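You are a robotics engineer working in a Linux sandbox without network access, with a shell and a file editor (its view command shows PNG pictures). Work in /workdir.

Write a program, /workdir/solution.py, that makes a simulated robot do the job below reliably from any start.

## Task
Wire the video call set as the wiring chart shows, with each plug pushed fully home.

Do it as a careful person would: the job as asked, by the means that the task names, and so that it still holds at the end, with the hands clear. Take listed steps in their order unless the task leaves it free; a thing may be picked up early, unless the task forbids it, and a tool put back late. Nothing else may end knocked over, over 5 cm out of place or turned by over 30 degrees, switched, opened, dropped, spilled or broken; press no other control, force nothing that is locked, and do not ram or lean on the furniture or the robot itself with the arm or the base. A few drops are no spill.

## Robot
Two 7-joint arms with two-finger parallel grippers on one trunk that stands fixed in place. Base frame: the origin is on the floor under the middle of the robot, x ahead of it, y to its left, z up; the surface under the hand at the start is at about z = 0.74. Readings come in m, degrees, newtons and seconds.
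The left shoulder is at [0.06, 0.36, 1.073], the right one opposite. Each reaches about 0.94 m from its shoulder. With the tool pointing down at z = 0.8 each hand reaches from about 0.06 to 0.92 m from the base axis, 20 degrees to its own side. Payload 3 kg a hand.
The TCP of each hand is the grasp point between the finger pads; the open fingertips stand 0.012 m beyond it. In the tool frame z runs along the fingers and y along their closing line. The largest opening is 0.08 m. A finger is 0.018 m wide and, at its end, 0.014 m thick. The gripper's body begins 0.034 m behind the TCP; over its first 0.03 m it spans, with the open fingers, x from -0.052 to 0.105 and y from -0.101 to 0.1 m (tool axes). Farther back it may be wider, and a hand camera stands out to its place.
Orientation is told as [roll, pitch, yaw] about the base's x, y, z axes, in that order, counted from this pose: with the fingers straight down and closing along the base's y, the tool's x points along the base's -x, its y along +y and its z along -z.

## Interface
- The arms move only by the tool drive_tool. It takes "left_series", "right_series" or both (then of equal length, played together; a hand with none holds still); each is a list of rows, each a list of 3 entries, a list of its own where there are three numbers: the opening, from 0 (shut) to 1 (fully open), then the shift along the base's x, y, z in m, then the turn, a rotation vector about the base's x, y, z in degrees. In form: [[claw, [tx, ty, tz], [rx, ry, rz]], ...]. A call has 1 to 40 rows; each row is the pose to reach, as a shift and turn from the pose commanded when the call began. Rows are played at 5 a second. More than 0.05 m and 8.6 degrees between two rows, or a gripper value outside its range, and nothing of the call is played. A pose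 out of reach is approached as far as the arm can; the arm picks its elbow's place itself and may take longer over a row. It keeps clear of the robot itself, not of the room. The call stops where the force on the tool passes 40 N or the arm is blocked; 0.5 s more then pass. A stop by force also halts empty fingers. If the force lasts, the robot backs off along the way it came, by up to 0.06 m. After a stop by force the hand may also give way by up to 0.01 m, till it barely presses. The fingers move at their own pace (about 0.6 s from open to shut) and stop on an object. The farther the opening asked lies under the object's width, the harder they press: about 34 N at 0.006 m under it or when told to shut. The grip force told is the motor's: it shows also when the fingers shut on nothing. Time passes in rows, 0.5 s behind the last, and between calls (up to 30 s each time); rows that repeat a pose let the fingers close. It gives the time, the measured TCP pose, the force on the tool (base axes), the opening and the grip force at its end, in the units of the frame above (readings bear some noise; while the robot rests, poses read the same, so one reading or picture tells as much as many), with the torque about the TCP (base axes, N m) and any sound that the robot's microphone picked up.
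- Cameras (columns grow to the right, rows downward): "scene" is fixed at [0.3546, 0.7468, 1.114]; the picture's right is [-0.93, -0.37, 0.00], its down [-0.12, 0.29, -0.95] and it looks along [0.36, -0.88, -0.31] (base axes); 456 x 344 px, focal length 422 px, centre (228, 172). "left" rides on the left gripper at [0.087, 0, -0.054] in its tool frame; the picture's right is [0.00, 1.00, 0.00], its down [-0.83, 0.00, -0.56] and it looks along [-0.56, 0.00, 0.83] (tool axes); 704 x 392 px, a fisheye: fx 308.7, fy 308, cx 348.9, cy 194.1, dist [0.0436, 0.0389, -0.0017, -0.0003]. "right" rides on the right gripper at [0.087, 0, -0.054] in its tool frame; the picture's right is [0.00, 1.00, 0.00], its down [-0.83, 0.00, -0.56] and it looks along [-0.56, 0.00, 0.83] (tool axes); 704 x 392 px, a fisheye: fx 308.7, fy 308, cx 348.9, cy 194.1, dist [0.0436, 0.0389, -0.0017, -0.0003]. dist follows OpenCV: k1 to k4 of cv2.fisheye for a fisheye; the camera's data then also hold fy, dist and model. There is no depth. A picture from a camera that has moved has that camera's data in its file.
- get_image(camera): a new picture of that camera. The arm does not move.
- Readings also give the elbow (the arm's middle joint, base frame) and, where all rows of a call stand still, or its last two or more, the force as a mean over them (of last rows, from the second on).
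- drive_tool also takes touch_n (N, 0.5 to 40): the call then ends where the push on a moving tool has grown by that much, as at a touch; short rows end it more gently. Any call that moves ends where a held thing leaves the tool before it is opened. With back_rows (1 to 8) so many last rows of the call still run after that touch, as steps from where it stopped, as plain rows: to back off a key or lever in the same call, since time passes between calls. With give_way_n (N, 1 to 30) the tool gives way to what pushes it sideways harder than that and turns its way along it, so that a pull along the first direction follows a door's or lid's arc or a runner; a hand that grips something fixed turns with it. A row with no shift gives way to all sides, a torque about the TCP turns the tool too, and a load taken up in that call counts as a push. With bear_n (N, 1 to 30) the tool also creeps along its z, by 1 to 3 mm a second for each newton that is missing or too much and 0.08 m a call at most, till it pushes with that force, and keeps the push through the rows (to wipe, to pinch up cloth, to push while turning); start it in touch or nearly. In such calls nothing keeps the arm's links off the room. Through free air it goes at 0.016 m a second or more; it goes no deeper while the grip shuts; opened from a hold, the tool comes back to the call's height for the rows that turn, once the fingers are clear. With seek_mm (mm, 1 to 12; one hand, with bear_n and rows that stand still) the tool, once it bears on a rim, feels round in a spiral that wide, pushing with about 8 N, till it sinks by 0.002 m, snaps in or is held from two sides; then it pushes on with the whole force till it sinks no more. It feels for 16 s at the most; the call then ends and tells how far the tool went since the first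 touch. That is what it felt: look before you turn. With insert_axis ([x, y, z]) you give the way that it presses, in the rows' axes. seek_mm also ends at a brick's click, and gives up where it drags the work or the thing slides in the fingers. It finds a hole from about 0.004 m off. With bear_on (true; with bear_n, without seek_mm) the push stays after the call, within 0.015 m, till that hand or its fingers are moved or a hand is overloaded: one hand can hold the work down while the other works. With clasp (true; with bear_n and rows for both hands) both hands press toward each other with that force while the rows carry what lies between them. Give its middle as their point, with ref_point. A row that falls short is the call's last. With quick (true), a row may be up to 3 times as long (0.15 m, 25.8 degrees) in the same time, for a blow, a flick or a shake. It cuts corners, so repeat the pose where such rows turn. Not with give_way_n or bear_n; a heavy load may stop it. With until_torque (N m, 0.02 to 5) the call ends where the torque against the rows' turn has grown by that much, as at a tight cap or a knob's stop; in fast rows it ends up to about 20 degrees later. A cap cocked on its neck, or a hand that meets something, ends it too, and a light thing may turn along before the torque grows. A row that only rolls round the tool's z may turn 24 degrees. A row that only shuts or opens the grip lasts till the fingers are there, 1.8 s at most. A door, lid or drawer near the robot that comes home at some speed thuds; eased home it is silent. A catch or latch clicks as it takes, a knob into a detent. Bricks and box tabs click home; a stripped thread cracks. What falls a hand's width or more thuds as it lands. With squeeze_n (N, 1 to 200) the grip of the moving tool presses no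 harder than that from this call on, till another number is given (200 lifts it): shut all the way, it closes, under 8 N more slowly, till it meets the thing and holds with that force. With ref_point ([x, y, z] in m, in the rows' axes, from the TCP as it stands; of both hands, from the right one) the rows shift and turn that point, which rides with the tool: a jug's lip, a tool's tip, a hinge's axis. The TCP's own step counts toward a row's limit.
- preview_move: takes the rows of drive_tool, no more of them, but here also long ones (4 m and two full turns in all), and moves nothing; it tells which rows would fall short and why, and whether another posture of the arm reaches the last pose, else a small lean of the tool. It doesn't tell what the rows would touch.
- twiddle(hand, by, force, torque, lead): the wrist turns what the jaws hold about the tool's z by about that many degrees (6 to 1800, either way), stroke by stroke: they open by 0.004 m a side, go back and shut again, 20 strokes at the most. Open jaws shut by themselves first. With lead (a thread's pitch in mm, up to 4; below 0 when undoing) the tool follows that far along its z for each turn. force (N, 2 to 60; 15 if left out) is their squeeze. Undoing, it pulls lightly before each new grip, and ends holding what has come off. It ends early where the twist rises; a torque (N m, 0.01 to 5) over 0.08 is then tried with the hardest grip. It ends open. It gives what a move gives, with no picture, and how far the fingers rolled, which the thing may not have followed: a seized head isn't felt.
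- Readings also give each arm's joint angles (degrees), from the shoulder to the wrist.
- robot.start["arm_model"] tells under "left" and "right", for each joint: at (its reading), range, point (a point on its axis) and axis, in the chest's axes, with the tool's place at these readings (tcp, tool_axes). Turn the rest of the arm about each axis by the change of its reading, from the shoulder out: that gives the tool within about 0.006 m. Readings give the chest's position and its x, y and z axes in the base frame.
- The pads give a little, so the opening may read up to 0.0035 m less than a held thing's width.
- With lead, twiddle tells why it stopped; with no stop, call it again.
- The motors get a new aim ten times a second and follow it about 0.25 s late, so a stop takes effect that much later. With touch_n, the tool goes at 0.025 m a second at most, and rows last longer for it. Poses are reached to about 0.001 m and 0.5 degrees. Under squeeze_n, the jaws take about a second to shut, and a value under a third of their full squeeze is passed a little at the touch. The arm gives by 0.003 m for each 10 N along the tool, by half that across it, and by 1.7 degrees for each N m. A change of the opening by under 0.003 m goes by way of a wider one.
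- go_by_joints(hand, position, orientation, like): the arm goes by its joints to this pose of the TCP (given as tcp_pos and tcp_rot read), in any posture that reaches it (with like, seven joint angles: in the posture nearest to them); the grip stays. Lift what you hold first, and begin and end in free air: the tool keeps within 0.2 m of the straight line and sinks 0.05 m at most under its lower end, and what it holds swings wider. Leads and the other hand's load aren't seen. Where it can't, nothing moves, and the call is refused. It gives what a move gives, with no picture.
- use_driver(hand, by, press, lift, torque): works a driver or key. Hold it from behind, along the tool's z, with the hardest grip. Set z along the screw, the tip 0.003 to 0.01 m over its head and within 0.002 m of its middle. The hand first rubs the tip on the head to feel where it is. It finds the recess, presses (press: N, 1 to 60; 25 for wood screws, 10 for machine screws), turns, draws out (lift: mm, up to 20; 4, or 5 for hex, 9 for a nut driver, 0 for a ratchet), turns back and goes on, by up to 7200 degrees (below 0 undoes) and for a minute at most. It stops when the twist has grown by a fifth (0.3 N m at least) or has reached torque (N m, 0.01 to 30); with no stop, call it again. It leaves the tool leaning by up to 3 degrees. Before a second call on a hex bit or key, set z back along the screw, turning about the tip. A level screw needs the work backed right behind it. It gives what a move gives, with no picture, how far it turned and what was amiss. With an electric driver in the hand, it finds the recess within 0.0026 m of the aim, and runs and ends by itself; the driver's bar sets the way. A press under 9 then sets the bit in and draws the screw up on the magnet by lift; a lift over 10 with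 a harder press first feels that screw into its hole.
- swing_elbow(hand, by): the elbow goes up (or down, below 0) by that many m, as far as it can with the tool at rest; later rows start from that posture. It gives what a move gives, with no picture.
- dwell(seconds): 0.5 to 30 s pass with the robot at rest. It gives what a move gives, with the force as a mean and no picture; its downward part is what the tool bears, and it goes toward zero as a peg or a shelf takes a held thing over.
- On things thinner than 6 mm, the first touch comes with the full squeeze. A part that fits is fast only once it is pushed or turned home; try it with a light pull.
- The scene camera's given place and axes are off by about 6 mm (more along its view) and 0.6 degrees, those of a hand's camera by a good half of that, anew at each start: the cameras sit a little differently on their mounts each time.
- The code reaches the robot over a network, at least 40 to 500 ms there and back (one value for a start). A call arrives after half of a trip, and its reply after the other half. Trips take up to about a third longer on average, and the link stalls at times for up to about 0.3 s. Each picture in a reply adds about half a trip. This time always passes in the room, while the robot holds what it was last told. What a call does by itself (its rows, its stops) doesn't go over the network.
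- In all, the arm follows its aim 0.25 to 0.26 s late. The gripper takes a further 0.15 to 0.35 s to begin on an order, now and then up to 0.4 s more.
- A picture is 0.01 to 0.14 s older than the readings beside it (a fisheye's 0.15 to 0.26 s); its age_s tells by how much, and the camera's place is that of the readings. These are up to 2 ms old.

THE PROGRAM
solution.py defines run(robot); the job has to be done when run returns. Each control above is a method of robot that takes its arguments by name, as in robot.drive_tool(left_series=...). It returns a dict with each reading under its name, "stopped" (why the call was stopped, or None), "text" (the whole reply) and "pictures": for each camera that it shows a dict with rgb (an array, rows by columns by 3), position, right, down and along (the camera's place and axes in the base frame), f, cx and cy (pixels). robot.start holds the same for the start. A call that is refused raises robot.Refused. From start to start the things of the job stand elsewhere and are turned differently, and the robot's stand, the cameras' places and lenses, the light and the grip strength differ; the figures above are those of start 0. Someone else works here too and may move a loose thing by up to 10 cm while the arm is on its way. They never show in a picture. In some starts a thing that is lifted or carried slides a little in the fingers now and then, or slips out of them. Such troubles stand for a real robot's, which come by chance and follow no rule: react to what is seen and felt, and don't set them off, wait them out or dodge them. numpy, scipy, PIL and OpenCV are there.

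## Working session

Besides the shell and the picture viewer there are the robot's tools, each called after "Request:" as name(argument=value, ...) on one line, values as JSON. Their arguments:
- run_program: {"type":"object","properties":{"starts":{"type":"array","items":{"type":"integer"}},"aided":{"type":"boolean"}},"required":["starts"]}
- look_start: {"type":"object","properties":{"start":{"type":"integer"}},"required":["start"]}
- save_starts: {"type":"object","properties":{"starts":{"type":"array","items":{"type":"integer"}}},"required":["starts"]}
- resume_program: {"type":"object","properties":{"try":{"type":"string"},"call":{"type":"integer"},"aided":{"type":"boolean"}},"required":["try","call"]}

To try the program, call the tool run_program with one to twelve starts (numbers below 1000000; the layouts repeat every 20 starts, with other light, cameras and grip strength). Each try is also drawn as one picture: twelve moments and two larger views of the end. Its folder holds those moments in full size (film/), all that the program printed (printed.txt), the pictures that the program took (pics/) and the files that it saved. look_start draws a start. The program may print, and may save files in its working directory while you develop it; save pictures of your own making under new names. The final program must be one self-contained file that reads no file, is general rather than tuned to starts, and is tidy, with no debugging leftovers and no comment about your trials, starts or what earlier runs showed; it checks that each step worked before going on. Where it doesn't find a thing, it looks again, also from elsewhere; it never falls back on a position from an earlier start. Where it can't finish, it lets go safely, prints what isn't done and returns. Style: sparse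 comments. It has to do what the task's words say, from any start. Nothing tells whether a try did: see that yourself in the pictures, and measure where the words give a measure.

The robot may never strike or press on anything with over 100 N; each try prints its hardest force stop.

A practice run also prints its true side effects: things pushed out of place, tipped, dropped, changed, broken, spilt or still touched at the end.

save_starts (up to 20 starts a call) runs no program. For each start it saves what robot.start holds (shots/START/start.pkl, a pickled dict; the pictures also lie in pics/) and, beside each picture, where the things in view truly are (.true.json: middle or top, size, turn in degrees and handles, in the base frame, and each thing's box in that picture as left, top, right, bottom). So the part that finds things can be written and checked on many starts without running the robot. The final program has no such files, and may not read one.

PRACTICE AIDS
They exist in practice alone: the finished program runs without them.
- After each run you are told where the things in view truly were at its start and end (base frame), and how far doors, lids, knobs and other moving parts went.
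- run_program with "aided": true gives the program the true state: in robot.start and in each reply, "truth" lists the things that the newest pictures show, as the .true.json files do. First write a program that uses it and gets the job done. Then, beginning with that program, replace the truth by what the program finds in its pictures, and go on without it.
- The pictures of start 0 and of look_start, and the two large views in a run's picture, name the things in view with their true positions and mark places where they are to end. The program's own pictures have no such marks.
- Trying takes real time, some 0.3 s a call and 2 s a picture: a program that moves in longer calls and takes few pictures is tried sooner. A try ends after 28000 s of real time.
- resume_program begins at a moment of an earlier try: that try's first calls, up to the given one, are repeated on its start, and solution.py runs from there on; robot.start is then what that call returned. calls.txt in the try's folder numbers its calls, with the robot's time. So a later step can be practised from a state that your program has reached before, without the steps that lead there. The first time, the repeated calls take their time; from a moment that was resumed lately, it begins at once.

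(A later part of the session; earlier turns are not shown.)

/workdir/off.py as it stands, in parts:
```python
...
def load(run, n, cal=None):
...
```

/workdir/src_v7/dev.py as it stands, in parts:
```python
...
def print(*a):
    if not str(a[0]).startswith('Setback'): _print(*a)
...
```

```bash
cd /workdir && cat src/c_sight.py; cat src/dev.py; cat build.sh
```

```text
# Typical looks against the table's wood: logarithms of brightness, red/green and green/blue.
LOOKS = {
    "grey": [(-1.35, -0.10, -0.15), (-0.85, -0.04, -0.09), (-0.85, -0.22, -0.32), (-0.50, -0.18, -0.26),
             (-0.15, -0.21, -0.28), (0.20, -0.20, -0.26), (0.63, -0.22, -0.28)],
    "green": [(-0.13, -0.90, 0.19), (-0.65, -0.65, 0.25), (-0.15, -0.55, 0.10)],
    "red": [(-0.27, 0.75, -0.22), (-0.75, 0.75, -0.10), (-0.05, 0.50, -0.25)],
    "yellow": [(0.08, -0.03, 0.90), (-0.40, 0.05, 0.90), (0.30, -0.17, 0.45)],
    "table": [(0.0, 0.0, 0.0), (-0.45, 0.06, 0.08), (-0.08, -0.22, 0.04), (0.20, -0.06, -0.07)],
}
SHADING = np.array([[1 / 3, 1, 0], [1 / 3, -1, 1], [1 / 3, 0, -1]], np.float32)


def colour_scores(view):
    """For each pixel and lead, from -1 (surely something else) to 1 (surely that colour)."""
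    looks = np.log(view.rgb + 5) @ SHADING
    height, width = looks.shape[:2]
    ground = view.on_table(lattice(np.arange(height), np.arange(width))[..., ::-1])
    seen = view.shows(ground, 0.0005)
    table = seen & (ground[..., 0] < 0) & view.bench.holds(ground, 0.005)
    if table.sum() < 2000:
        raise Setback("too little of the table is in view")
    looks -= np.median(looks[table], axis=0)
    wood = (table & (abs(looks) < [0.7, 0.1, 0.1]).all(-1)).astype(np.float32)
    sums = cv2.blur(cv2.blur(np.dstack([looks * wood[..., None], wood]), (61, 61)), (61, 61))
    looks -= sums[..., :3] / (sums[..., 3:] + 0.02)
    distances = np.stack([np.min([np.linalg.norm((looks - np.float32(look)) * np.float32([0.55, 1, 1]), axis=-1)
                                  for look in samples], axis=0) for samples in LOOKS.values()], -1)
    ranked = np.sort(distances, -1)
    rival = np.where(distances == ranked[..., :1], ranked[..., 1:2], ranked[..., :1])
    scores = dict(zip(LOOKS, np.moveaxis(2.5 * (rival - distances) / (rival + distances), -1, 0)))
    scores["black"] = np.minimum(scores["grey"], 8 * (0.15 - looks[..., 0]) * seen)
    scores["white"] = np.minimum(scores["grey"], 8 * (0.25 + looks[..., 0]))
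    return np.dstack([scores[colour] for colour in COLOURS]).clip(-1, 1)


class Plug:
    """A plug's pose: the middle of its body, with its own x toward the metal tip."""

    def __init__(self, colour, place, axes, score=0.0, overhang=0.0):
        self.colour, self.shape = colour, SHAPES[colour]
        self.place, self.axes = np.asarray(place, float), axes
        self.score, self.overhang = score, overhang

    @property
    def yaw(self):
        return yaw_of(self.axes[:, 0])

    def point(self, local):
        return self.place + np.asarray(local) @ self.axes.T

    def moved(self, change):
        """This plug shifted along its own axes, then turned about them."""
        return Plug(self.colour, self.point(change[:3]), self.axes @ turn(change[3:]))

    def within(self, place, angles):
        """This plug's pose as told from a hand in the given pose."""
        return Plug(self.colour, (self.place - place) @ turn(angles), turn(angles).T @ self.axes)

    def outlines(self, view):
        return [hull(view.project(self.point(solid))) for solid in plug_solids(self.shape)]


@lru_cache
def plug_solids(shape):
    """Corners of the body and of the boot behind it, in the plug's own axes."""
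    angle = np.radians(np.arange(11.25, 360, 22.5))
    ring = np.stack([0 * angle, np.cos(angle), np.sin(angle)], -1)
    core = (ring if shape.round else np.sign(ring)) * (np.array([0, shape.width, shape.height]) / 2 - 0.0018)
    body = [core + ring * radius + [end * (BODY / 2 - inset), 0, 0]
            for end in (1, -1) for radius, inset in ((0.0019, 0.0012), (0.0007, 0.0))]
    boot = [ring * 0.004 - [BODY / 2, 0, 0], ring * 0.0028 - [BODY / 2 + BOOT, 0, 0]]
    return np.concatenate(body), np.concatenate(boot)


def hull(pixels):
    return cv2.convexHull(pixels.astype(np.float32))[:, 0]


def sum_within(row_sums, outline):
    sides = np.roll(outline, -1, 0) - outline
    points = outline[:, None] + sides[:, None] * np.linspace(1 / 32, 31 / 32, 16)[:, None]
    values = ndimage.map_coordinates(row_sums, [points[..., 1], points[..., 0] - 0.5], order=1, mode="nearest")
    return values.mean(1) @ sides[:, 1]


def fit_plug(guess, views, doubt):
    """Move the guess, by about as much as the doubt allows, till its outline fills the colour in all views."""
    index = COLOURS.index(guess.colour)
    evidence = []
    for view in views:
        own = view.scores[..., index]
        weight = np.where(view.scores.max(-1) > 0, 1.0, 1.3)
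        area = sum(map(cv2.contourArea, guess.outlines(view)))
        evidence.append((view, np.cumsum(own * weight, 1), area))

    def filled(plug, power):
        total = 0.0
        for view, sums, area in evidence:
            body, boot = plug.outlines(view)
            shared, both = cv2.intersectConvexConvex(body, boot)
            twice = sum_within(sums, hull(both)) if shared > 0 else 0.0
            total += (sum_within(sums, body) + sum_within(sums, boot) - twice) / area ** power
        return total

    best = minimize(lambda x: 0.25 * x @ x - filled(guess.moved(x * doubt), 0.5), np.zeros(6),
                    method="BFGS", options={"eps": 0.003, "maxiter": 30})
    plug = guess.moved(best.x * doubt)
    plug.score = filled(plug, 1) / len(views)
    return plug


def locate(guess, views):
    """Fit a plug found in the first view, at the height that the other views bear out."""
    ray = (views[0].eye - guess.place) / (views[0].eye[2] - guess.place[2])
    fits = []
    for rise in (0.0, 0.012, 0.024, 0.036, 0.052):
        start = Plug(guess.colour, guess.place + rise * ray, guess.axes)
        fits.append(fit_plug(start, views, [0.005, 0.005, 0.003, 10, 4, 5]))
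        if fits[-1].score > 0.8:
            break
    return max(fits, key=lambda plug: plug.score - 2 * plug.place[2])


def rolled(plug, gap, views):
    """The flat plug turned about its length so as to fit the gap between the pads and the views."""
    rolls = np.arange(-75, 91, 15)
    widths = plug.shape.width * np.cos(np.radians(rolls)) + plug.shape.height * abs(np.sin(np.radians(rolls)))
    fits = [fit_plug(Plug(plug.colour, plug.place, turn([plug.yaw, roll, 0])), views, [0.002, 0.002, 0.002, 3, 4, 3])
            for roll in rolls[(abs(widths - gap - 0.0007) < 0.002) & (rolls != 0)]]
    return max(fits, key=lambda fit: fit.score, default=None)


class TableMap:
    """What lies where on the table, seen from straight above."""

    step = 0.0015

    def __init__(self, views, level=0.005):
        self.views, self.bench = views, views[0].bench
        bench, step = self.bench, self.step
        self.points = lattice(np.arange(bench.front, 0.02, step), np.arange(bench.right, bench.left, step),
                              [level])[:, :, 0]
        self.colours = np.zeros(self.points.shape[:2] + (len(COLOURS),), np.float32)
        nearest = np.full(self.points.shape[:2], np.inf)
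        for view in views:
            distance = np.linalg.norm(self.points - view.eye, axis=-1)
            better = view.shows(self.points) & (distance < np.minimum(nearest, 2.6 * view.eye[2]))
            pixels = view.project(self.points).astype(np.float32)
            self.colours[better] = cv2.remap(view.scores, pixels, None, cv2.INTER_LINEAR)[better] / 2 + 0.5
            nearest[better] = distance[better]
        self.colours[self.points[..., 0] > -0.005] *= [0, 1, 1, 1, 0]
        self.colours[~bench.holds(self.points, 0.003)] = 0

    def read(self, layer, points):
        cells = (np.asarray(points)[..., :2] - self.points[0, 0, :2]) / self.step
        return ndimage.map_coordinates(layer, np.moveaxis(cells, -1, 0), order=0, mode="nearest")

    def images_of(self, point):
        """Where a point above the table may appear on this map."""
        rise = point[2] - self.points[0, 0, 2]
        return [point + (point - view.eye) * rise / (view.eye[2] - point[2]) for view in self.views]

    def layer(self, colour):
        return self.colours[..., COLOURS.index(colour)]

    def plugs(self, colour):
        """The likeliest plugs of a lead, best first."""
        shape, layer = SHAPES[colour], np.ascontiguousarray(self.layer(colour))
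        patch = lattice(span(0.026, self.step), span(0.026, self.step), [0.0])[:, :, 0]
        yaws, scores = np.arange(0, 180, 7.5), []
        for yaw in yaws:
            along, across, _ = np.moveaxis(abs(patch @ turn([yaw, 0, 0])), -1, 0)
            outside = np.maximum(along - BODY / 2, across - shape.width / 2)
            body, rim = outside < 0, (outside > 0.003) & (outside < 0.007) & (across > 0.005)
            scores.append(cv2.filter2D(layer, -1, body / body.sum() - 0.6 * rim / rim.sum()))
        best, found = np.max(scores, 0), []
        while len(found) < 4 and best.max() > 0.5:
            i, j = np.unravel_index(best.argmax(), best.shape)
            yaw = yaws[np.argmax([score[i, j] for score in scores])]
            place = at_height(self.points[i, j], shape.height / 2)
            ways = [Plug(colour, place, turn([yaw + flip, 0, 0]), best[i, j]) for flip in (0, 180)]
            found.append(max(ways, key=self.tail_share))
            best[np.linalg.norm(self.points - place, axis=-1) < 0.03] = 0
        return found

    def tail_share(self, plug):
        """How much of the stretch behind the plug shows its boot and cable."""
        back, spread = np.moveaxis(lattice(np.arange(0.003, 0.036, 0.001), span(0.4, 0.04)), -1, 0)
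        fan = np.stack([-BODY / 2 - back, spread * (back + 0.003), 0 * back], -1)
        return self.read(self.layer(plug.colour), plug.point(fan)).max(1).mean()

    def heights(self, colour, plugged):
        """Roughly how high the other leads, and all that rises to a socket, stand."""
        heights = np.zeros(self.points.shape[:2])
        for other in COLOURS:
            there = self.layer(other) > 0.6
            if other != colour:
                thick = ndimage.binary_dilation(ndimage.distance_transform_edt(there) > 3.4, iterations=4)
                heights = np.max([heights, CABLE * there, 0.013 * thick], axis=0)
            for name in plugged.intersection(CHART[other]):
                rising = there & (np.hypot(self.points[..., 0], self.points[..., 1] - SOCKETS[name].y) < 0.12)
                heights[ndimage.binary_dilation(rising, iterations=4)] = 0.03
        return heights

    def cable(self, plug, length):
        """Places and yaws along the cable, from the plug's boot backward."""
        layer = np.maximum(self.layer(plug.colour), 0.3 * self.colours.max(-1))
        place, yaw = plug.point([-BODY / 2 - BOOT, 0, 0]), plug.yaw
        ahead = lattice(-np.arange(0.002, 0.018, 0.001), span(0.002, 0.001), [0.0])
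        trace = []
        for _ in range(int(length / 0.005)):
            share, yaw = max((self.read(layer, place + ahead @ turn([yaw + bend, 0, 0]).T).mean() - abs(bend) / 600,
                              yaw + bend) for bend in span(28, 4))
            if share < 0.25:
                break
            place = at_height(place - 0.005 * heading(yaw), CABLE / 2)
            trace.append((place, yaw))
        return trace

    def far_end(self, plug):
        """Where the lead's other plug must be, judged by where its cable goes out of sight."""
        pieces = ndimage.label((self.layer(plug.colour) > 0.55) & (self.points[..., 0] < -0.012))[0]
        there = (pieces > 0) & (np.bincount(pieces.ravel())[pieces] > 25)
        labels, count = ndimage.label(ndimage.binary_dilation(there, iterations=12))
        if not count:
            return None
        lead = labels == np.bincount(labels[there]).argmax()
        distance = np.where(lead, np.linalg.norm(self.points - plug.place, axis=-1), np.inf)
        reached, trace = distance == distance.min(), []
        while (front := ndimage.binary_dilation(reached, iterations=4, mask=lead) & ~reached).any():
            reached |= front
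            if (front & there).any():
                trace.append(self.points[front & there].mean(0))
        if len(trace) < 20:
            return None
        yaw = yaw_of(trace[-2] - trace[-6])
        end = Plug(plug.colour, trace[-2] + (BODY / 2 + BOOT) * heading(yaw), turn([yaw, 0, 0]))
        if not self.bench.holds(end.place, 0.0):
            course = [plug.place, *trace[4:-4:4], end.place]
            end.overhang = np.clip(LEAD - np.linalg.norm(np.diff(course, axis=0), axis=1).sum() + 0.02, 0.0, 0.2)
        return end


def measure_table(bench, views):
    """Find the table's front and side edges as the sharpest steps in brightness."""
    def edge(view, points, steps):
        profile = np.median(np.log(view.sample(points).mean(-1) + 20), axis=1)
        change = abs(ndimage.gaussian_filter1d(profile, 2, order=1))
        return steps[np.argmax(change * ndimage.minimum_filter1d(view.shows(points).mean(1) > 0.7, 9))]

    outward, backward = np.arange(0.46, 0.8, 0.002), -np.arange(0.2, 0.5, 0.002)
    bench.left, bench.right = [
        edge(view, lattice([-0.2, -0.17, -0.14, -0.11, -0.08], side * outward, [0.0])[:, :, 0].swapaxes(0, 1),
             side * outward) for view, side in zip(views, (1, -1))]
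    bench.front = min(edge(view, lattice(backward, view.eye[1] + span(0.2, 0.01), [0.0])[:, :, 0], backward)
                      for view in views)


import pickle as _pickle, time as _time
np.set_printoptions(precision=4, suppress=True, linewidth=220)
_D = {'n': 0, 'calls': 0, 'truth': [], 't0': _time.time()}
def log(*a):
    with open('log.txt', 'a') as f: _print(*a, file=f)
_look = Hand.look
def _look2(self):
    r = self.rig.robot.get_image(camera=self.name)
    v = View(self, r['pictures'][self.name])
    _D['n'] += 1; v.n = _D['n']; v.truth = _D['truth'] = r.get('truth', [])
    p = dict(r['pictures'][self.name]); p['rgb'] = cv2.imencode('.png', p['rgb'])[1]
    _pickle.dump(dict(name=self.name, pic=p, tool=v.tool, mount=self.mount, bench=dict(vars(self.bench)), truth=v.truth), open('view%03d.pkl' % v.n, 'wb'))
    log('  . view', v.n, self.name)
    return v
Hand.look = _look2
_play = Rig.play
def _play2(self, paths, **o):
    ok = _play(self, paths, **o); L = self.reply
    extra = {k: v for k, v in L.items() if not k.startswith(('left_', 'right_', 'left joints', 'right joints', 'chest', 'text', 'time', 'truth', 'pic', 'stopped', 'hardest', 'stops'))}
    for h, poses in paths.items():
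        if 'pop' in str(L.get('heard')) or 'thud' in str(L.get('heard')) or 'limit' in (L['stopped'] or '') or 'block' in (L['stopped'] or ''): log('EVENT', L['time_s'], L.get('heard'), (L['stopped'] or '')[:110])
        log('  .', L['time_s'], h.name[0], h.place, h.angles.round(1), 'err', ((h.read('tcp_pos') - poses[-1][0]) * 1e3).round(1), 'F', L[h.name + '_ft_force'], 'gap', h.gap, 'J', np.round(L[h.name + '_joint angles']).astype(int), o or '', '' if ok else 'NOTOK', (L['stopped'] or '')[:110], extra or '')
    return ok
Rig.play = _play2
_adjust = adjust
def adjust(rig, views, reach):
    r = _adjust(rig, views, reach)
    log('adjust', round(r[0], 3), rig.bench.origin, round(rig.bench.yaw, 3), 'mounts', rig.left.mount, rig.right.mount, 'counts', [r[1][n] for n in SOCKETS], 'maxshift', max(abs(p[:2] - [0, SOCKETS[n].y]).max() for n, p in rig.bench.sockets.items()).round(4))
    return r
def _true(bench, truth):
    out = []
    for t in truth:
        if 'plug' in t['name']:
            out.append((t['name'].split()[0], (np.array(t['centre']) - bench.origin) @ bench.axes, wrap(t['yaw'] + 90 - bench.yaw), t.get('tilt')))
    return out
def _s(p): return f"{p.colour} {p.place} yaw {p.yaw:.0f} pitch {angles_of(p.axes)[2]:.1f} sc {p.score:.2f}"
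_fit = fit_plug
def fit_plug(guess, views, doubt):
    p = _fit(guess, views, doubt); e = ''
    mid = p.point([(p.shape.tip - BOOT) / 2, 0, 0])
    T = [t for t in _true(views[-1].bench, views[-1].truth) if t[0] == p.colour]
    if T:
        t = min(T, key=lambda t: np.linalg.norm(t[1] - mid))
        e = f"TRUEERR {((mid - t[1]) @ turn([p.yaw, 0, 0]) * 1e3).round(1)} yaw {wrap(2 * (p.yaw - t[2])) / 2:.0f} tilt {t[3]}"
    log('  fit', [v.n for v in views], _s(p), 'moved', ((p.place - guess.place) @ guess.axes * 1e3).round(1), angles_of(guess.axes.T @ p.axes).round(1), e)
    _pickle.dump((p.colour, guess.place, guess.axes, p.place, p.axes, doubt, [v.n for v in views]), open('fit%03d.pkl' % views[-1].n, 'wb'))
    return p
def _wrap(cls, name, before=None, after=None):
    f = getattr(cls, name)
    def g(self, *a, **k):
        if before: log(before(self, *a, **k))
        try: r = f(self, *a, **k)
        except Setback as e:
            if name in ('perform', 'inspect', 'comb'): log('SETBACK', str(e)[:150])
            raise
        if after: log(after(self, r, *a, **k))
        return r
    setattr(cls, name, g)
_wrap(Job, 'perform', lambda s, t, *a: f"TASK t={s.rig.reply['time_s']} real={_time.time() - _D['t0']:.0f} view {_D['n']} {t.socket} {_s(t.plug)}", lambda s, r, t, *a: f"END {len(s.plugged)}")
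_wrap(Job, 'take', lambda s, h, p, g, *a: f"GRASP {h.name} {g.kind} cost {g.cost:.2f} {g.place} {g.angles.round(0)}", lambda s, r, h, p, g, *a: f"  gap {p.colour} {g.kind} {(h.gap - g.width) * 1e3:.1f} force {h.read('grasp_force')}")
_wrap(Job, 'rake', lambda s, h, *a: f"RAKE {h.name}")
_wrap(Job, 'push_home', None, lambda s, r, h, n, *p: f"PUSH {n} {n in s.plugged} {((h.place - home_pose(s.bench.sockets[n])[0]) * 1e3).round(1)} {s.rig.reply.get('heard')}")
_wrap(Job, 'comb', lambda s, h, *a: f"COMB t={s.rig.reply['time_s']} view {_D['n']} {[x.name for x in h]}", lambda s, r, h, *a: f"NOTE combed to {[x.place[:2].round(2).tolist() for x in h]}")
_wrap(Job, 'lay_down', lambda s, h, p, g, sq, *a: '  . lay' if not sq else f"NOTE roll {angles_of(p.axes)[1]:.0f} {sq:.0f}")
_wrap(Job, 'assign', None, lambda s, r, t: f"  . assign {r[0].name}" if r[1].socket == t.socket else "RELAY")
_wrap(Job, 'insert', None, lambda s, r, h, p, n: f"PLUGGED {n}" if r else "NOTE no-snap")
_wrap(Job, 'inspect', None, lambda s, r, n, *k: f"INSPECTED {n} {n in s.plugged} {len(s.plugged)}")
_wrap(Hand, 'raise_elbow', None, lambda s, r: f"  . elbow {s.name} {s.read('joint angles').round()} {s.read('elbow')} {s.place}")
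_wrap(Hand, 'reaches', None, lambda s, r, *a: f"  . reaches {r}")
_locate = locate
def locate(guess, views):
    p = _locate(guess, views)
    _pickle.dump((p.colour, guess.place, guess.axes, p.place, p.axes, [1, 1], [v.n for v in views]), open('fit%03d.pkl' % views[0].n, 'wb'))
    return p
_print = print
def print(*a):
    if not str(a[0]).startswith('Setback'): _print(*a)
_run = run
def run(robot):
    try: _run(robot)
    except Exception as e:
        import traceback
        log('CRASH', traceback.format_exc()); _print('CRASH', repr(e)[:100])
#!/bin/bash
# build.sh [dev|final] [runfile]
cd /workdir
if [ "$1" = final ]; then cat src/[a-z]_*.py > solution.py; else cat src/[a-z]_*.py src/dev.py $2 > solution.py; fi
cat src/[a-z]_*.py > sol.py
python3 -m py_compile solution.py && wc -l solution.py
```

```bash
cd /workdir && cat k4.py; echo ------; cat fin.py; echo -----; cat ed.py; ls; ls runs 2>/dev/null | tail -20
```

```text
from fin import *
import sys
st=pickle.load(open('shots/0/start.pkl','rb'))
S=surveys('029_start102'); print([(s[0].n,s[0].t) for s in S if s[0].t>400])
job=Job(types.SimpleNamespace(start=st)); job.bench=S[0][0].bench
outer={o for _,o in CHART.values()}; ims=[]
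for t,extra in ((449,['hub NET']),(527,['hub NET','hub SOUND']),(673,['hub NET','hub SOUND']),(719,['hub NET','hub SOUND','hub USB 2']),(900,['hub NET','hub SOUND','hub USB 2']),(1200,['hub NET','hub SOUND','hub USB 2','hub DC'])):
    s=min(S,key=lambda s:abs(s[0].t-t)); T=TableMap(list(s)); job.plugged=outer|set(extra)
    im=np.ascontiguousarray(top(s,.001,(.42,-.22),(.02,-.25)).astype(np.uint8)); px=lambda p:(int((.42-p[1])*1000),int((.02-p[0])*1000))
    for p in job.loose_plugs(T,'black'):
        G=job.grasps(Task(p,'hub VIDEO',None),T); tr=T.cable(p,.3)
        print(s[0].t,p.place,round(p.yaw),round(p.score,2),'trace',len(tr),[(g.kind,round(g.cost,1),g.place[:2].round(3)) for g in G[:2]])
        cv2.circle(im,px(p.place),6,(0,255,255),1)
        for q,_ in tr: cv2.circle(im,px(q),1,(255,0,255),-1)
        for g in G[:1]: cv2.circle(im,px(g.place),8,(0,0,255),2)
    ims.append(im)
mont(ims,2)
------
"""Views of a final-build run from its pics (reported camera poses)."""
import glob,json,types,re,numpy as np,cv2
from off import *
O=json.load(open('/workdir/origins.json'))
def pics(run):
    s=int(run.split('start')[1]); b=Bench(); b.origin=np.r_[O[str(s%20)],.74]; b.front,b.left,b.right=-.308,.587,-.603
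    T=[float(l.split()[1]) for l in open(f'/workdir/runs/{run}/calls.txt') if 'get_image' in l]; out=[]
    for f in sorted(glob.glob(f'/workdir/runs/{run}/pics/*_[lr]*.json'),key=lambda f:int(f.split('/')[-1].split('_')[0])):
        p=json.load(open(f)); n,name=f.split('/')[-1][:-5].split('_'); p['rgb']=cv2.imread(f[:-4]+'png')[...,::-1]
        A=np.array([p['right'],p['down'],p['along']]); M=(CAMERA_AXES.T@A).T
        tool=(np.array(p['position'])-M@CAMERA_PLACE,M@TOOL_DOWN,.08)
        v=View(types.SimpleNamespace(bench=b,mount=np.zeros(6),name=name,base_pose=lambda:tool),p); v.n=int(n); v.t=T[max(len(out)-2,0)]; out.append(v)
    return out
def surveys(run):
    V=pics(run); return [(a,b) for a,b in zip(V,V[1:]) if b.n==a.n+1 and a.hand.name!=b.hand.name]
def top(pair,step=.002,y=(.5,-.5),x=(.02,-.33)):
    P=lattice(np.arange(*x,-step),np.arange(*y,-step),[.005])[:,:,0]
    return np.where(P[...,1:2]>0,pair[0].sample(P),pair[1].sample(P))
if __name__=='__main__':
    import sys
    S=[s for s in surveys(sys.argv[1]) if float(sys.argv[2])<s[0].t<float(sys.argv[3])]
    mont([top(s,.0015) for s in S],2,labels=[f'{s[0].n} t={s[0].t}' for s in S])
-----
def sub(path, old, new):
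    path='/workdir/src/'+path; s=open(path).read(); assert s.count(old)==1,(path,old[:50],s.count(old)); open(path,'w').write(s.replace(old,new))
def between(path, a, b, new):
    path='/workdir/src/'+path; s=open(path).read(); i=s.index(a); j=s.index(b,i) if b else len(s); open(path,'w').write(s[:i]+new+s[j:])
A,B,C,D,E,DEV='a_base.py b_calib.py c_sight.py d_grasp.py e_job.py dev.py'.split()
__pycache__
_p.py
anch.pkl
anch.py
brief.sh
build.sh
cal.py
comb.py
comb2.py
cr.py
e1.py
e10.py
e11.py
e12.py
e13.py
e14.py
e2.py
e3.py
e4.py
e5.py
e6.py
e7.py
e8.py
e9.py
ed.py
ev.py
fin.py
fits.py
gr.py
head0.py
head1.py
inhand.pkl
init.py
k1.py
k2.py
k3.py
k4.py
k5.py
k6.py
l1.py
l2.py
l3.py
last.py
lib0.py
mock.py
mont.py
off.py
origins.json
pics
resume_head.py
runs
seg.py
shots
sol.py
sol_final1.py
sol_v1.py
sol_v2.py
sol_v3.py
sol_v4.py
sol_v5.py
sol_v6.py
sol_v7.py
solution.py
src
src_v1
src_v2
src_v5
src_v6
src_v7
start0
story.py
surv.py
t1.py
t2.py
t3.py
t4.py
t5.py
t6.py
t7.py
tally.py
v
028_start88
028_start89
028_start90
028_start91
028_start95
028_start96
028_start98
028_start99
029_start100
029_start101
029_start102
029_start103
029_start104
029_start105
029_start106
029_start107
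029_start112
029_start113
029_start114
029_start117
```

```bash
cd /workdir && cat src/b_calib.py; cat k6.py; cat mock.py | head -80
```

```text
def router_foot(view):
    """The middle of the blue router's lower front edge, if it is in view."""
    red, green, blue = np.moveaxis(cv2.GaussianBlur(view.rgb, (0, 0), 1), -1, 0)
    labels, count = ndimage.label((blue > 1.15 * red + 4) & (blue > 1.2 * green + 2))
    sizes = np.bincount(labels.ravel())[1:]
    for label in np.argsort(-sizes)[:min(count, 4)]:
        points = view.on_table(np.argwhere(labels == label + 1)[:, ::-1])
        near = np.percentile(points[:, 0], 1)
        edge = points[points[:, 0] < near + 0.015, 1]
        if sizes[label] > 300 and 0.4 < near < 1.0 and 0.06 < np.ptp(edge) < 0.13:
            return np.array([near, (edge.min() + edge.max()) / 2, 0.0])
    return None


def socket_pattern(socket, points):
    y, z = points[..., 1], points[..., 2]
    outside = np.maximum(abs(y) - socket.width / 2, abs(z) - socket.height / 2)
    if socket.round:
        outside = np.hypot(y, z) - socket.width / 2
    shade = np.interp(outside, [-0.0001, 0.0001, 0.0006, 0.0008], [0.1, 0.5, 0.5, socket.shade])
    return shade.astype(np.float32)


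def face_patch(half_y, half_z, step):
    return lattice([0.0], span(half_y, step), span(half_z, step))[0]


def align_with_hub(view, bench):
    """Shift and turn the bench frame onto the hub's row of sockets."""
    strip = face_patch(0.125, 0.008, 0.001)
    pattern = np.min([socket_pattern(s, strip - [0, s.y, 0])
                      for name, s in SOCKETS.items() if name.startswith("hub")], axis=0)
    pattern = cv2.GaussianBlur(pattern, (0, 0), 1.0)
    patch = face_patch(0.19, 0.028, 0.001)
    best = (0.6, None, None)
    for yaw in span(10, 2):
        for depth in np.arange(-0.13, 0.04, 0.003):
            points = patch @ turn([yaw, 0, 0]).T + [depth, 0, SOCKET_Z]
            scores = cv2.matchTemplate(view.sample(points).mean(2), pattern, cv2.TM_CCOEFF_NORMED)
            i, j = np.unravel_index(scores.argmax(), scores.shape)
            if scores[i, j] > best[0]:
                best = (scores[i, j], yaw, points[i + len(pattern) // 2, j + pattern.shape[1] // 2])
    if best[1] is None:
        return False
    bench.origin = bench.origin + bench.axes @ (best[2] - [0, 0, SOCKET_Z])
    bench.yaw += best[1]
    return True


def socket_pixel(view, name, place, reach):
    """Where the socket shows in the view, searched within reach of its supposed place."""
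    sight = place - view.eye
    distance = np.linalg.norm(sight)
    if distance > 0.3 or sight[0] < 0.55 * distance or not view.shows(place, 0.005):
        return None
    socket, step = SOCKETS[name], 0.0002
    half = np.array([socket.width, socket.height]) / 2 + 0.003
    pattern = cv2.GaussianBlur(socket_pattern(socket, face_patch(*half, step)), (0, 0), 2)
    image = view.sample(place + face_patch(*(half + reach), step)).mean(2)
    scores = cv2.matchTemplate(image, pattern, cv2.TM_CCOEFF_NORMED)
    peak = np.array(np.unravel_index(scores.argmax(), scores.shape))
    shift = (peak - (np.array(scores.shape) - 1) / 2) * step
    if scores.max() < 0.65 or abs(shift).max() > reach - 2 * step:
        return None
    return view.project(place + np.r_[0.0, shift])


def adjust(rig, views, reach):
    """Fit both camera mounts, the bench frame and each device's place to the sockets seen."""
    bench = rig.bench
    devices = sorted({name.split()[0] for name in SOCKETS} - {"hub"})
    sightings = []
    for view in views:
        view.place()
        found = {name: socket_pixel(view, name, place, reach) for name, place in bench.sockets.items()}
        found = {name: pixel for name, pixel in found.items() if pixel is not None}
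        if found:
            sightings.append((view, found))

    def misfit(x):
        rig.left.mount, rig.right.mount = x[:6].copy(), x[6:12].copy()
        bench.origin, bench.yaw = x[12:15].copy(), np.degrees(x[15])
        shifts = dict(zip(devices, x[16:].reshape(-1, 2)), hub=(0, 0))
        for name, socket in SOCKETS.items():
            dx, dy = shifts[name.split()[0]]
            bench.sockets[name] = np.array([dx, socket.y + dy, SOCKET_Z])
        errors = []
        for view, found in sightings:
            view.place()
            errors.append((view.project([bench.sockets[n] for n in found]) - list(found.values())).ravel())
        return np.concatenate(errors + [x[:12] * 25, x[16:] * 300])

    start = np.r_[rig.left.mount, rig.right.mount, bench.origin, np.radians(bench.yaw), np.zeros(2 * len(devices))]
    fit = least_squares(misfit, start, loss="soft_l1", f_scale=0.4, x_scale=0.001, max_nfev=60)
    error = np.median(abs(misfit(fit.x)))
    return error, Counter(name for _, found in sightings for name in found)


def find_devices(rig):
    views = [View(hand, rig.robot.start["pictures"][hand.name]) for hand in rig.hands[::-1]]
    for x, y in ((0.52, 0.25), (0.62, 0.35), (0.42, 0.35), (0.52, 0.45), (None, None)):
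        for view in views:
            foot = router_foot(view)
            if foot is not None:
                middle = (SOCKETS["router NET 1"].y + SOCKETS["router NET 2"].y) / 2
                rig.bench.origin = rig.bench.origin + foot - [0, middle, 0]
                return
        if x is None:
            raise Setback("the devices were not found")
        rig.drive({hand: [([x, hand.side * y, 0.36], UPRIGHT)] for hand in rig.hands})
        views = [hand.look() for hand in rig.hands[::-1]]


def rest_pose(hand):
    return [-0.2, hand.side * 0.45, 0.28], UPRIGHT


def calibrate(rig):
    """Find the sockets and, from several views of them, how the cameras sit on the hands."""
    find_devices(rig)
    views = []
    for hand in rig.hands:
        side = hand.side
        rig.drive({rig.other(hand): [rest_pose(rig.other(hand))],
                   hand: [([-0.19, side * 0.15, 0.2], [0, 0, -5])]})
        for x, y in ((-0.12, 0.03), (-0.15, 0.08), (-0.15, -0.03)):
            hand.move(([x, side * y, 0.13], [0, 0, -16]))
            view = hand.look()
            if views or align_with_hub(view, rig.bench):
                views.append(view)
                break
        else:
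            raise Setback("the hub's sockets were not found")
        poses = [([-0.09, -0.04 * side, 0.12], [28 * side, -18 * side, -8]),
                 ([-0.07, 0.03 * side, 0.16], UPRIGHT),
                 ([-0.05, 0.0, 0.11], [0, 0, -23]),
                 ([-0.09, 0.08 * side, 0.12], [-35 * side, 18 * side, -12]),
                 ([-0.065, 0.24 * side, 0.09], [0, 0, -14]),
                 ([-0.065, 0.35 * side, 0.09], [0, 0, -14])]
        for pose in poses:
            hand.move(pose)
            views.append(hand.look())
    adjust(rig, views, 0.012)
    for shift in (0.03, -0.03, None):
        error, counts = adjust(rig, views, 0.004)
        missing = [name for name in SOCKETS if name in WIRED and not counts[name]]
        if not missing and error < 0.8:
            return
        if shift is None:
            raise Setback("the sockets could not be measured")
        for name in missing:
            hand = rig.left if SOCKETS[name].y > 0 else rig.right
            rig.other(hand).go(*rest_pose(rig.other(hand)))
            hand.move(([-0.06, SOCKETS[name].y + shift, 0.075], [0, 0, -14]))
            views.append(hand.look())
        adjust(rig, views, 0.012)
import glob,re,numpy as np,sol as S
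v=lambda t:np.array([float(x) for x in t.replace(',',' ').split()])
rows=[]
for f in sorted(glob.glob('runs/02[358]_*/log.txt')):
    for t in open(f).read().split('\nGRASP ')[1:]:
        t=t.split('\nTASK')[0]
        m=re.search(r"\. \S+ \w \[(.*?)\] \[(.*?)\] err \[(.*?)\] F \[(.*?)\] gap (\S+) J .*?\{'touch_n': 4\}(.*)",t)
        if not m: continue
        p,a,e=v(m[1]),v(m[2]),v(m[3]); met='met something beside the' in t.split('\n  gap')[0]
        rows.append((f[5:16],t.split()[1],p,a,e[2],S.clearance(p,a,float(m[5])),p[2]-S.finger_depth(a,float(m[5])),'stopped' in m[6],met,v(m[4])))
print(len(rows),'stopped',sum(r[7] for r in rows),'met',sum(r[8] for r in rows))
for r in sorted(rows,key=lambda r:r[5]):
    if r[8] or r[5]<.007: print(r[0],r[1][:4],(r[2]*1e3).round(),r[3].round(),'dz',r[4],'clear',round(r[5]*1e3,1),'tip',round(r[6]*1e3,1),'STOP'*r[7],'MET'*r[8],r[9].round())
"""Smoke test: perfect arms, flat picture of a surveyed table."""
import off, numpy as np, cv2, pickle, runpy, os, sys, time
from scipy.spatial.transform import Rotation as R
os.makedirs('/tmp/mock',exist_ok=True); os.chdir('/tmp/mock'); os.system('rm -f /tmp/mock/*')
import importlib.util
sp=importlib.util.spec_from_file_location('S','/workdir/solution.py'); S=importlib.util.module_from_spec(sp); sp.loader.exec_module(S)
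A,B=off.load('008_start1',15),off.load('008_start1',16)
pic=pickle.load(open('/workdir/runs/008_start1/view015.pkl','rb'))['pic']
st=pickle.load(open('/workdir/shots/1/start.pkl','rb'))
G={'w':.01,'n':0}
class Robot:
    class Refused(Exception): pass
    start=st
    def __init__(s): s.r=dict(st); s.r['stopped']=None
    def drive_tool(s,left_series=None,right_series=None,**o):
        s.r=dict(s.r); s.r.pop('heard',None); s.r['time_s']+=1
        for n,rows in (('left',left_series),('right',right_series)):
            if not rows: continue
            assert len(rows)<=40
            P=np.array([[0,0,0]]+[r[1] for r in rows]); assert np.linalg.norm(np.diff(P,axis=0),axis=1).max()<.05
            c,t,w=rows[-1]; p=np.add(s.r[n+'_tcp_pos'],t)
            if 'seek_mm' in o: p[0]+=.018; s.r['heard']='snap'
            s.r[n+'_tcp_pos']=p; s.r[n+'_tcp_rot']=(R.from_rotvec(w,degrees=True)*R.from_euler('xyz',s.r[n+'_tcp_rot'],degrees=True)).as_euler('xyz',degrees=True)
            s.r[n+'_finger_gap']=c*.08 if c else G['w']-.0007
        return s.r
    def preview_move(s,**k): return {'text':'ok'}
    def swing_elbow(s,**k): return s.r
    def dwell(s,**k): return s.r
    def get_image(s,camera):
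        h=getattr(G['rig'],camera); p=dict(pic); p['rgb']=np.zeros((392,704,3),np.uint8); v=S.View(h,p)
        v.eye=v.eye-[0,0,.006]; g=v.on_table(S.lattice(np.arange(392),np.arange(704))[...,::-1])+[0,0,.006]
        p['rgb']=np.where(g[...,1:2]>0,A.sample(g),B.sample(g)).astype(np.uint8)
        return {'pictures':{camera:p}}
def cal(rig): G['rig']=rig; rig.bench.__dict__.update(A.bench.__dict__)
S.calibrate=cal
take=S.Job.take
def take2(s,h,p,g,*a): G['w']=g.width+.002*(G['n']==2); return take(s,h,p,g,*a)
S.Job.take=take2
push=S.Job.push_home
def push2(s,h,n,*a): G['w']=S.SHAPES[S.lead_of(n)].width; return push(s,h,n,*a)
S.Job.push_home=push2
fit=S.fit_plug
def fit2(g,v,d):
    p=fit(g,v,d)
    if len(v)==1: p=g; p.score=.9
    return p
S.fit_plug=fit2
step=S.Job.step
def step2(s):
    G['n']+=1
    if G['n']==3: s.plugged={o for _,o in S.CHART.values()}
    if G['n']==7: s.plugged={o for p in S.CHART.values() for o in p}
    if G['n']==int(sys.argv[1]): s.rig.heard['pop']+=1; s.doubtful.add('hub DC')
    return G['n']<=int(sys.argv[1]) and step(s)
S.Job.step=step2
S.run(Robot())
```

```bash
cd /workdir && python3 fin.py 029_start102 330 470 && python3 -c "
import cv2; print(cv2.imread('v/a.png').shape)"
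```

```text
(708, 1338, 3)
```

View /workdir/v/a.png

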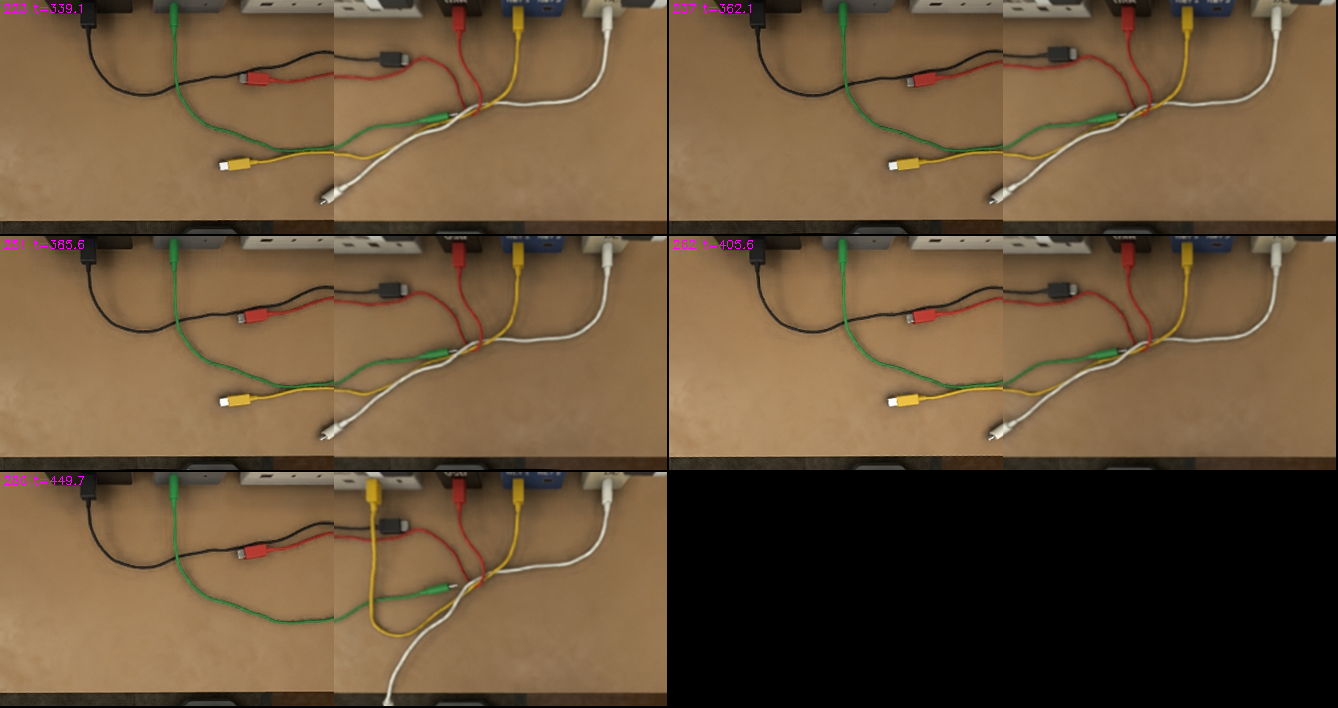

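```bash
cd /workdir && cat resume_head.py; python3 - <<'E'
import json,glob
for f in sorted(glob.glob('shots/0/pics/*.true.json')+glob.glob('shots/0/*.true.json')):
    d=json.load(open(f))
    for t in (d if isinstance(d,list) else d.get('things',d)):
        if 'plug' not in t['name']: print(f[-22:],{k:v for k,v in t.items() if k!='box'})
E
```

```text
def _resume(robot, run, n, plugged):
    job = Job.__new__(Job)
    robot.start['arm_model'] = _pickle.load(open('/workdir/shots/0/start.pkl', 'rb'))['arm_model']
    job.__init__(robot)
    for k in (n - 1, n):
        d = _pickle.load(open(f'/workdir/runs/{run}/view{k:03d}.pkl', 'rb'))
        job.bench.__dict__.update(d['bench']); getattr(job.rig, d['name']).mount = d['mount']
    job.plugged = set(plugged)
    return job
ics/000_left.true.json {'name': 'black lead', 'centre': [0.739, 0.013, 0.743], 'corners': [[0.715, 0.248, 0.746], [0.715, 0.248, 0.746], [0.763, -0.22, 0.746], [0.763, -0.22, 0.746]], 'top_z': 0.746}
ics/000_left.true.json {'name': 'green lead', 'centre': [0.614, 0.022, 0.743], 'corners': [[0.618, 0.257, 0.746], [0.61, -0.213, 0.746], [0.61, -0.213, 0.746], [0.618, 0.257, 0.746]], 'top_z': 0.746}
ics/000_left.true.json {'name': 'red lead', 'centre': [0.677, -0.024, 0.743], 'corners': [[0.676, 0.211, 0.746], [0.676, 0.211, 0.746], [0.677, -0.259, 0.746], [0.677, -0.259, 0.746]], 'top_z': 0.746}
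ics/000_left.true.json {'name': 'yellow lead', 'centre': [0.553, -0.117, 0.743], 'corners': [[0.582, 0.115, 0.746], [0.535, -0.351, 0.746], [0.535, -0.351, 0.746], [0.582, 0.115, 0.746]], 'top_z': 0.747}
ics/000_left.true.json {'name': 'white lead', 'centre': [0.547, 0.009, 0.744], 'corners': [[0.542, 0.239, 0.746], [0.542, 0.239, 0.746], [0.624, -0.2, 0.748], [0.624, -0.2, 0.748]], 'top_z': 0.749}
cs/000_right.true.json {'name': 'black lead', 'centre': [0.739, 0.013, 0.743], 'corners': [[0.715, 0.248, 0.746], [0.715, 0.248, 0.746], [0.763, -0.22, 0.746], [0.763, -0.22, 0.746]], 'top_z': 0.746}
cs/000_right.true.json {'name': 'green lead', 'centre': [0.614, 0.022, 0.743], 'corners': [[0.618, 0.257, 0.746], [0.61, -0.213, 0.746], [0.61, -0.213, 0.746], [0.618, 0.257, 0.746]], 'top_z': 0.746}
cs/000_right.true.json {'name': 'red lead', 'centre': [0.677, -0.024, 0.743], 'corners': [[0.676, 0.211, 0.746], [0.676, 0.211, 0.746], [0.677, -0.259, 0.746], [0.677, -0.259, 0.746]], 'top_z': 0.746}
cs/000_right.true.json {'name': 'yellow lead', 'centre': [0.553, -0.117, 0.743], 'corners': [[0.582, 0.115, 0.746], [0.535, -0.351, 0.746], [0.535, -0.351, 0.746], [0.582, 0.115, 0.746]], 'top_z': 0.747}
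cs/000_right.true.json {'name': 'white lead', 'centre': [0.547, 0.009, 0.744], 'corners': [[0.542, 0.239, 0.746], [0.542, 0.239, 0.746], [0.624, -0.2, 0.748], [0.624, -0.2, 0.748]], 'top_z': 0.749}
cs/000_scene.true.json {'name': 'black lead', 'centre': [0.739, 0.013, 0.743], 'corners': [[0.715, 0.248, 0.746], [0.715, 0.248, 0.746], [0.763, -0.22, 0.746], [0.763, -0.22, 0.746]], 'top_z': 0.746}
cs/000_scene.true.json {'name': 'green lead', 'centre': [0.614, 0.022, 0.743], 'corners': [[0.618, 0.257, 0.746], [0.61, -0.213, 0.746], [0.61, -0.213, 0.746], [0.618, 0.257, 0.746]], 'top_z': 0.746}
cs/000_scene.true.json {'name': 'red lead', 'centre': [0.677, -0.024, 0.743], 'corners': [[0.676, 0.211, 0.746], [0.676, 0.211, 0.746], [0.677, -0.259, 0.746], [0.677, -0.259, 0.746]], 'top_z': 0.746}
cs/000_scene.true.json {'name': 'yellow lead', 'centre': [0.553, -0.117, 0.743], 'corners': [[0.582, 0.115, 0.746], [0.535, -0.351, 0.746], [0.535, -0.351, 0.746], [0.582, 0.115, 0.746]], 'top_z': 0.747}
cs/000_scene.true.json {'name': 'white lead', 'centre': [0.547, 0.009, 0.744], 'corners': [[0.542, 0.239, 0.746], [0.542, 0.239, 0.746], [0.624, -0.2, 0.748], [0.624, -0.2, 0.748]], 'top_z': 0.749}
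```

```bash
cd /workdir && python3 k6.py | cut -c1-170 | head -70
```

```text
526 stopped 90 met 30
023_start44 inse [-90. 375.  17.] [102.  -4. -12.] dz -1.0 clear 0.8 tip 1.9   [0. 0. 0.]
025_start77 body [-47. 420.  16.] [-84.   6.  -0.] dz 0.4 clear 1.3 tip 1.3   [-0.  0.  0.]
023_start50 inse [-102.  -17.   16.] [ 78.   0. -12.] dz 0.1 clear 1.3 tip 2.1   [-1.  1. -0.]
028_start88 body [-35. -50.  16.] [110.  -8.   0.] dz -0.0 clear 1.3 tip 0.7 STOP  [-0.  1.  1.]
023_start44 body [ -39. -237.   16.] [71. -6. -0.] dz -0.5 clear 1.5 tip 1.2   [-1.  0.  1.]
028_start80 cabl [ -70. -253.   13.] [-32.   0.   0.] dz -0.1 clear 1.6 tip 0.6   [ 0.  0. -1.]
028_start91 body [-50. 306.  16.] [-94.   4.   0.] dz -0.7 clear 1.7 tip 2.0   [1. 0. 0.]
028_start85 body [-29. 265.  17.] [-30.   6.   0.] dz -0.5 clear 1.7 tip 2.3   [ 0. -1.  0.]
025_start68 body [-47. 329.  17.] [-89.   4.  -0.] dz 0.0 clear 1.8 tip 2.7 STOP  [-0.  1. -1.]
028_start82 inse [-63. 440.  17.] [ 80.  -6. -12.] dz 0.1 clear 1.8 tip 0.9   [-1.  0. -1.]
023_start55 body [-55.  78.  16.] [-89.   4.   0.] dz -0.9 clear 1.8 tip 1.9   [1. 0. 1.]
028_start98 cabl [-103.  260.   13.] [-104.   -0.    0.] dz 0.3 clear 1.8 tip 1.0   [-0. -0.  0.]
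028_start96 inse [-96. -21.  16.] [-63.   0. -12.] dz 0.9 clear 1.8 tip 2.2   [ 0. -0.  0.]
028_start98 body [-41. -92.  17.] [102.  -6.  -0.] dz 1.1 clear 1.9 tip 2.0   [ 0.  0. -0.]
023_start55 body [-46. 234.  18.] [-92.   6.   0.] dz 0.6 clear 1.9 tip 3.4   [ 0. -1.  0.]
023_start54 inse [-63. 273.  17.] [ 88.  -6. -12.] dz -0.0 clear 1.9 tip 0.7   [ 1.  0. -0.]
023_start45 inse [-79. 419.  16.] [ 92.  -6. -12.] dz -0.5 clear 2.0 tip 0.2   [ 0. -0. -0.]
028_start95 inse [-99.  33.  16.] [120.  -4. -12.] dz -0.1 clear 2.0 tip 0.7   [0. 1. 1.]
028_start85 body [ -46. -380.   17.] [95. -4. -0.] dz -0.6 clear 2.1 tip 3.3   [ 0. -0.  1.]
025_start72 inse [ -69. -264.   18.] [-85.   6. -12.] dz 0.4 clear 2.1 tip 1.2   [ 1. -0.  1.]
023_start51 body [-51. 306.  17.] [-94.   4.   0.] dz -0.2 clear 2.1 tip 2.6   [-0. -2. -1.]
023_start45 body [-45. -60.  16.] [96. -5.  0.] dz -0.4 clear 2.2 tip 2.3   [0. 0. 1.]
028_start85 body [-45. -61.  16.] [96. -5.  0.] dz 0.3 clear 2.2 tip 2.3   [0. 0. 0.]
023_start55 body [ -52. -339.   17.] [106.  -4.   0.] dz -0.2 clear 2.2 tip 2.5   [-0.  0. -0.]
028_start98 body [ -84. -339.   14.] [94. -4.  0.] dz -0.2 clear 2.2 tip 0.7 STOP  [1. 0. 1.]
023_start43 inse [-73. 405.  18.] [ 80.  -5. -12.] dz 0.1 clear 2.2 tip 1.8   [ 1.  0. -1.]
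028_start83 inse [-73. 403.  18.] [ 80.  -5. -12.] dz 0.3 clear 2.3 tip 2.3   [-0. -0. -0.]
025_start64 body [ -38. -314.   19.] [-53.   4.  -0.] dz 1.2 clear 2.3 tip 4.9   [ 0. -0. -1.]
028_start98 body [-54. 351.  16.] [-88.   4.   0.] dz -0.3 clear 2.3 tip 2.5   [-0.  0.  2.]
028_start95 body [ -74. -440.   15.] [84. -4.  0.] dz -0.6 clear 2.3 tip 1.2   [-0. -0. -0.]
023_start50 body [ -43. -409.   17.] [89. -4.  0.] dz -0.2 clear 2.4 tip 3.6   [-0. -0.  0.]
028_start95 body [-44. 229.  16.] [-93.   6.   0.] dz -0.1 clear 2.4 tip 0.7   [0. 0. 1.]
028_start90 inse [-104.  377.   14.] [ 93.   0. -12.] dz -0.4 clear 2.4 tip 0.3   [-1.  0. -0.]
028_start90 body [ -42. -409.   17.] [89. -4. -0.] dz -0.4 clear 2.4 tip 3.4   [0. 1. 0.]
025_start69 body [-42. 227.  17.] [-100.    5.    0.] dz -0.2 clear 2.4 tip 2.6   [-0.  0.  0.]
025_start72 inse [-74. 436.  17.] [ 92.  -6. -12.] dz -0.1 clear 2.5 tip 0.8   [ 1. -1.  1.]
028_start85 body [-98. 319.  17.] [-98.   2.   0.] dz -0.0 clear 2.5 tip 3.7   [-0.  0. -0.]
025_start72 inse [-89. -27.  18.] [-60.   0. -12.] dz 0.1 clear 2.5 tip 3.9   [ 0. -0.  1.]
025_start74 inse [-62. 272.  18.] [ 88.  -6. -12.] dz 0.1 clear 2.6 tip 1.9   [-0. -0.  0.]
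025_start78 inse [-95. 342.  16.] [ 83.  -5. -12.] dz 0.0 clear 2.6 tip 0.8   [0. 0. 0.]
028_start85 inse [-81. 423.  16.] [ 92.  -6. -12.] dz -0.4 clear 2.6 tip 0.4 STOP  [-0.  0.  1.]
028_start89 body [-41. 227.  18.] [-100.    4.    0.] dz 0.4 clear 2.7 tip 4.2   [-1.  0. -0.]
028_start88 body [-48. 326.  16.] [-89.   6.   0.] dz 0.0 clear 2.7 tip 0.9   [-1.  1.  2.]
025_start68 body [-44. -42.  17.] [-65.   5.   0.] dz 0.2 clear 2.7 tip 3.1   [-0. -1. -1.]
023_start55 body [ -60. -374.   17.] [87. -4.  0.] dz 0.1 clear 2.7 tip 2.8   [-0.  1.  0.]
028_start96 inse [-62. 336.  18.] [ 89.  -6. -12.] dz -0.0 clear 2.8 tip 1.7   [-0. -0. -0.]
023_start45 inse [-98. 310.  15.] [ 83.  -2. -12.] dz -0.4 clear 2.8 tip 0.3   [ 0. -0. -0.]
023_start42 inse [-59. 319.  19.] [ 91.  -6. -12.] dz 0.7 clear 2.9 tip 2.4   [-0.  1.  0.]
023_start42 body [-61. 443.  16.] [-101.    4.    0.] dz -0.2 clear 2.9 tip 2.6   [-0. -0. -0.]
023_start44 inse [-99. -16.  15.] [-67.  -0. -12.] dz 0.3 clear 3.0 tip 1.0   [-0.  0.  2.]
023_start49 body [-42. 227.  18.] [-101.    4.   -0.] dz 0.7 clear 3.0 tip 4.3   [-0.  1. -1.]
023_start56 body [ -80. -448.   15.] [95. -4. -0.] dz 0.4 clear 3.0 tip 1.2   [ 1. -1.  0.]
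023_start56 inse [-63. 336.  19.] [ 89.  -6. -12.] dz 0.5 clear 3.0 tip 2.3   [1. 1. 1.]
025_start64 body [-96. 294.  18.] [-93.   2.   0.] dz 0.5 clear 3.1 tip 4.8   [-0. -1.  1.]
023_start44 inse [ -89. -338.   18.] [-76.   6. -18.] dz 0.3 clear 3.1 tip 1.1 STOP  [-0. -0.  1.]
025_start77 body [ -46. -294.   18.] [89. -4.  0.] dz 0.4 clear 3.1 tip 4.3   [-0.  0.  1.]
025_start61 inse [-96. 414.  18.] [ 90.  -4. -12.] dz -0.1 clear 3.1 tip 2.6   [-0.  0.  0.]
028_start85 body [-44. -16.  18.] [65. -5. -0.] dz 0.5 clear 3.2 tip 3.3   [-0. -1.  2.]
028_start82 inse [-61. 319.  19.] [ 90.  -6. -12.] dz 0.6 clear 3.2 tip 2.3   [ 0. -0.  0.]
023_start45 body [ -46. -380.   18.] [96. -4. -0.] dz 0.4 clear 3.2 tip 4.0   [-1. -0.  0.]
023_start54 body [ -88. -185.   15.] [102.  -4.   0.] dz 0.8 clear 3.3 tip 1.5   [ 0. -1. -0.]
023_start50 inse [-104.  378.   14.] [ 91.   0. -12.] dz 0.0 clear 3.3 tip 0.7   [-1.  0. -0.]
025_start78 body [-55. 349.  18.] [-88.   4.   0.] dz 0.7 clear 3.3 tip 3.4   [-1.  0.  0.]
028_start99 inse [-90. 281.  19.] [ 91.  -4. -12.] dz 1.0 clear 3.4 tip 3.8   [-1. -1.  0.]
023_start56 inse [-92. -29.  18.] [-64.   0. -12.] dz 0.9 clear 3.4 tip 4.7   [-1.  0. -0.]
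025_start67 inse [ -95. -326.   18.] [-88.   6. -18.] dz 0.5 clear 3.5 tip 1.3   [ 0. -1.  1.]
028_start89 inse [-100.  280.   16.] [ 87.  -4. -12.] dz -0.4 clear 3.9 tip 0.4   [-0.  1. -0.]
028_start91 inse [-84. 402.  18.] [ 90.  -6. -12.] dz 0.7 clear 3.9 tip 1.4   [ 1. -0. -0.]
028_start89 inse [-56. 136.  24.] [ 74.  -2. -12.] dz 0.8 clear 4.1 tip 9.5   [0. 0. 2.]
```

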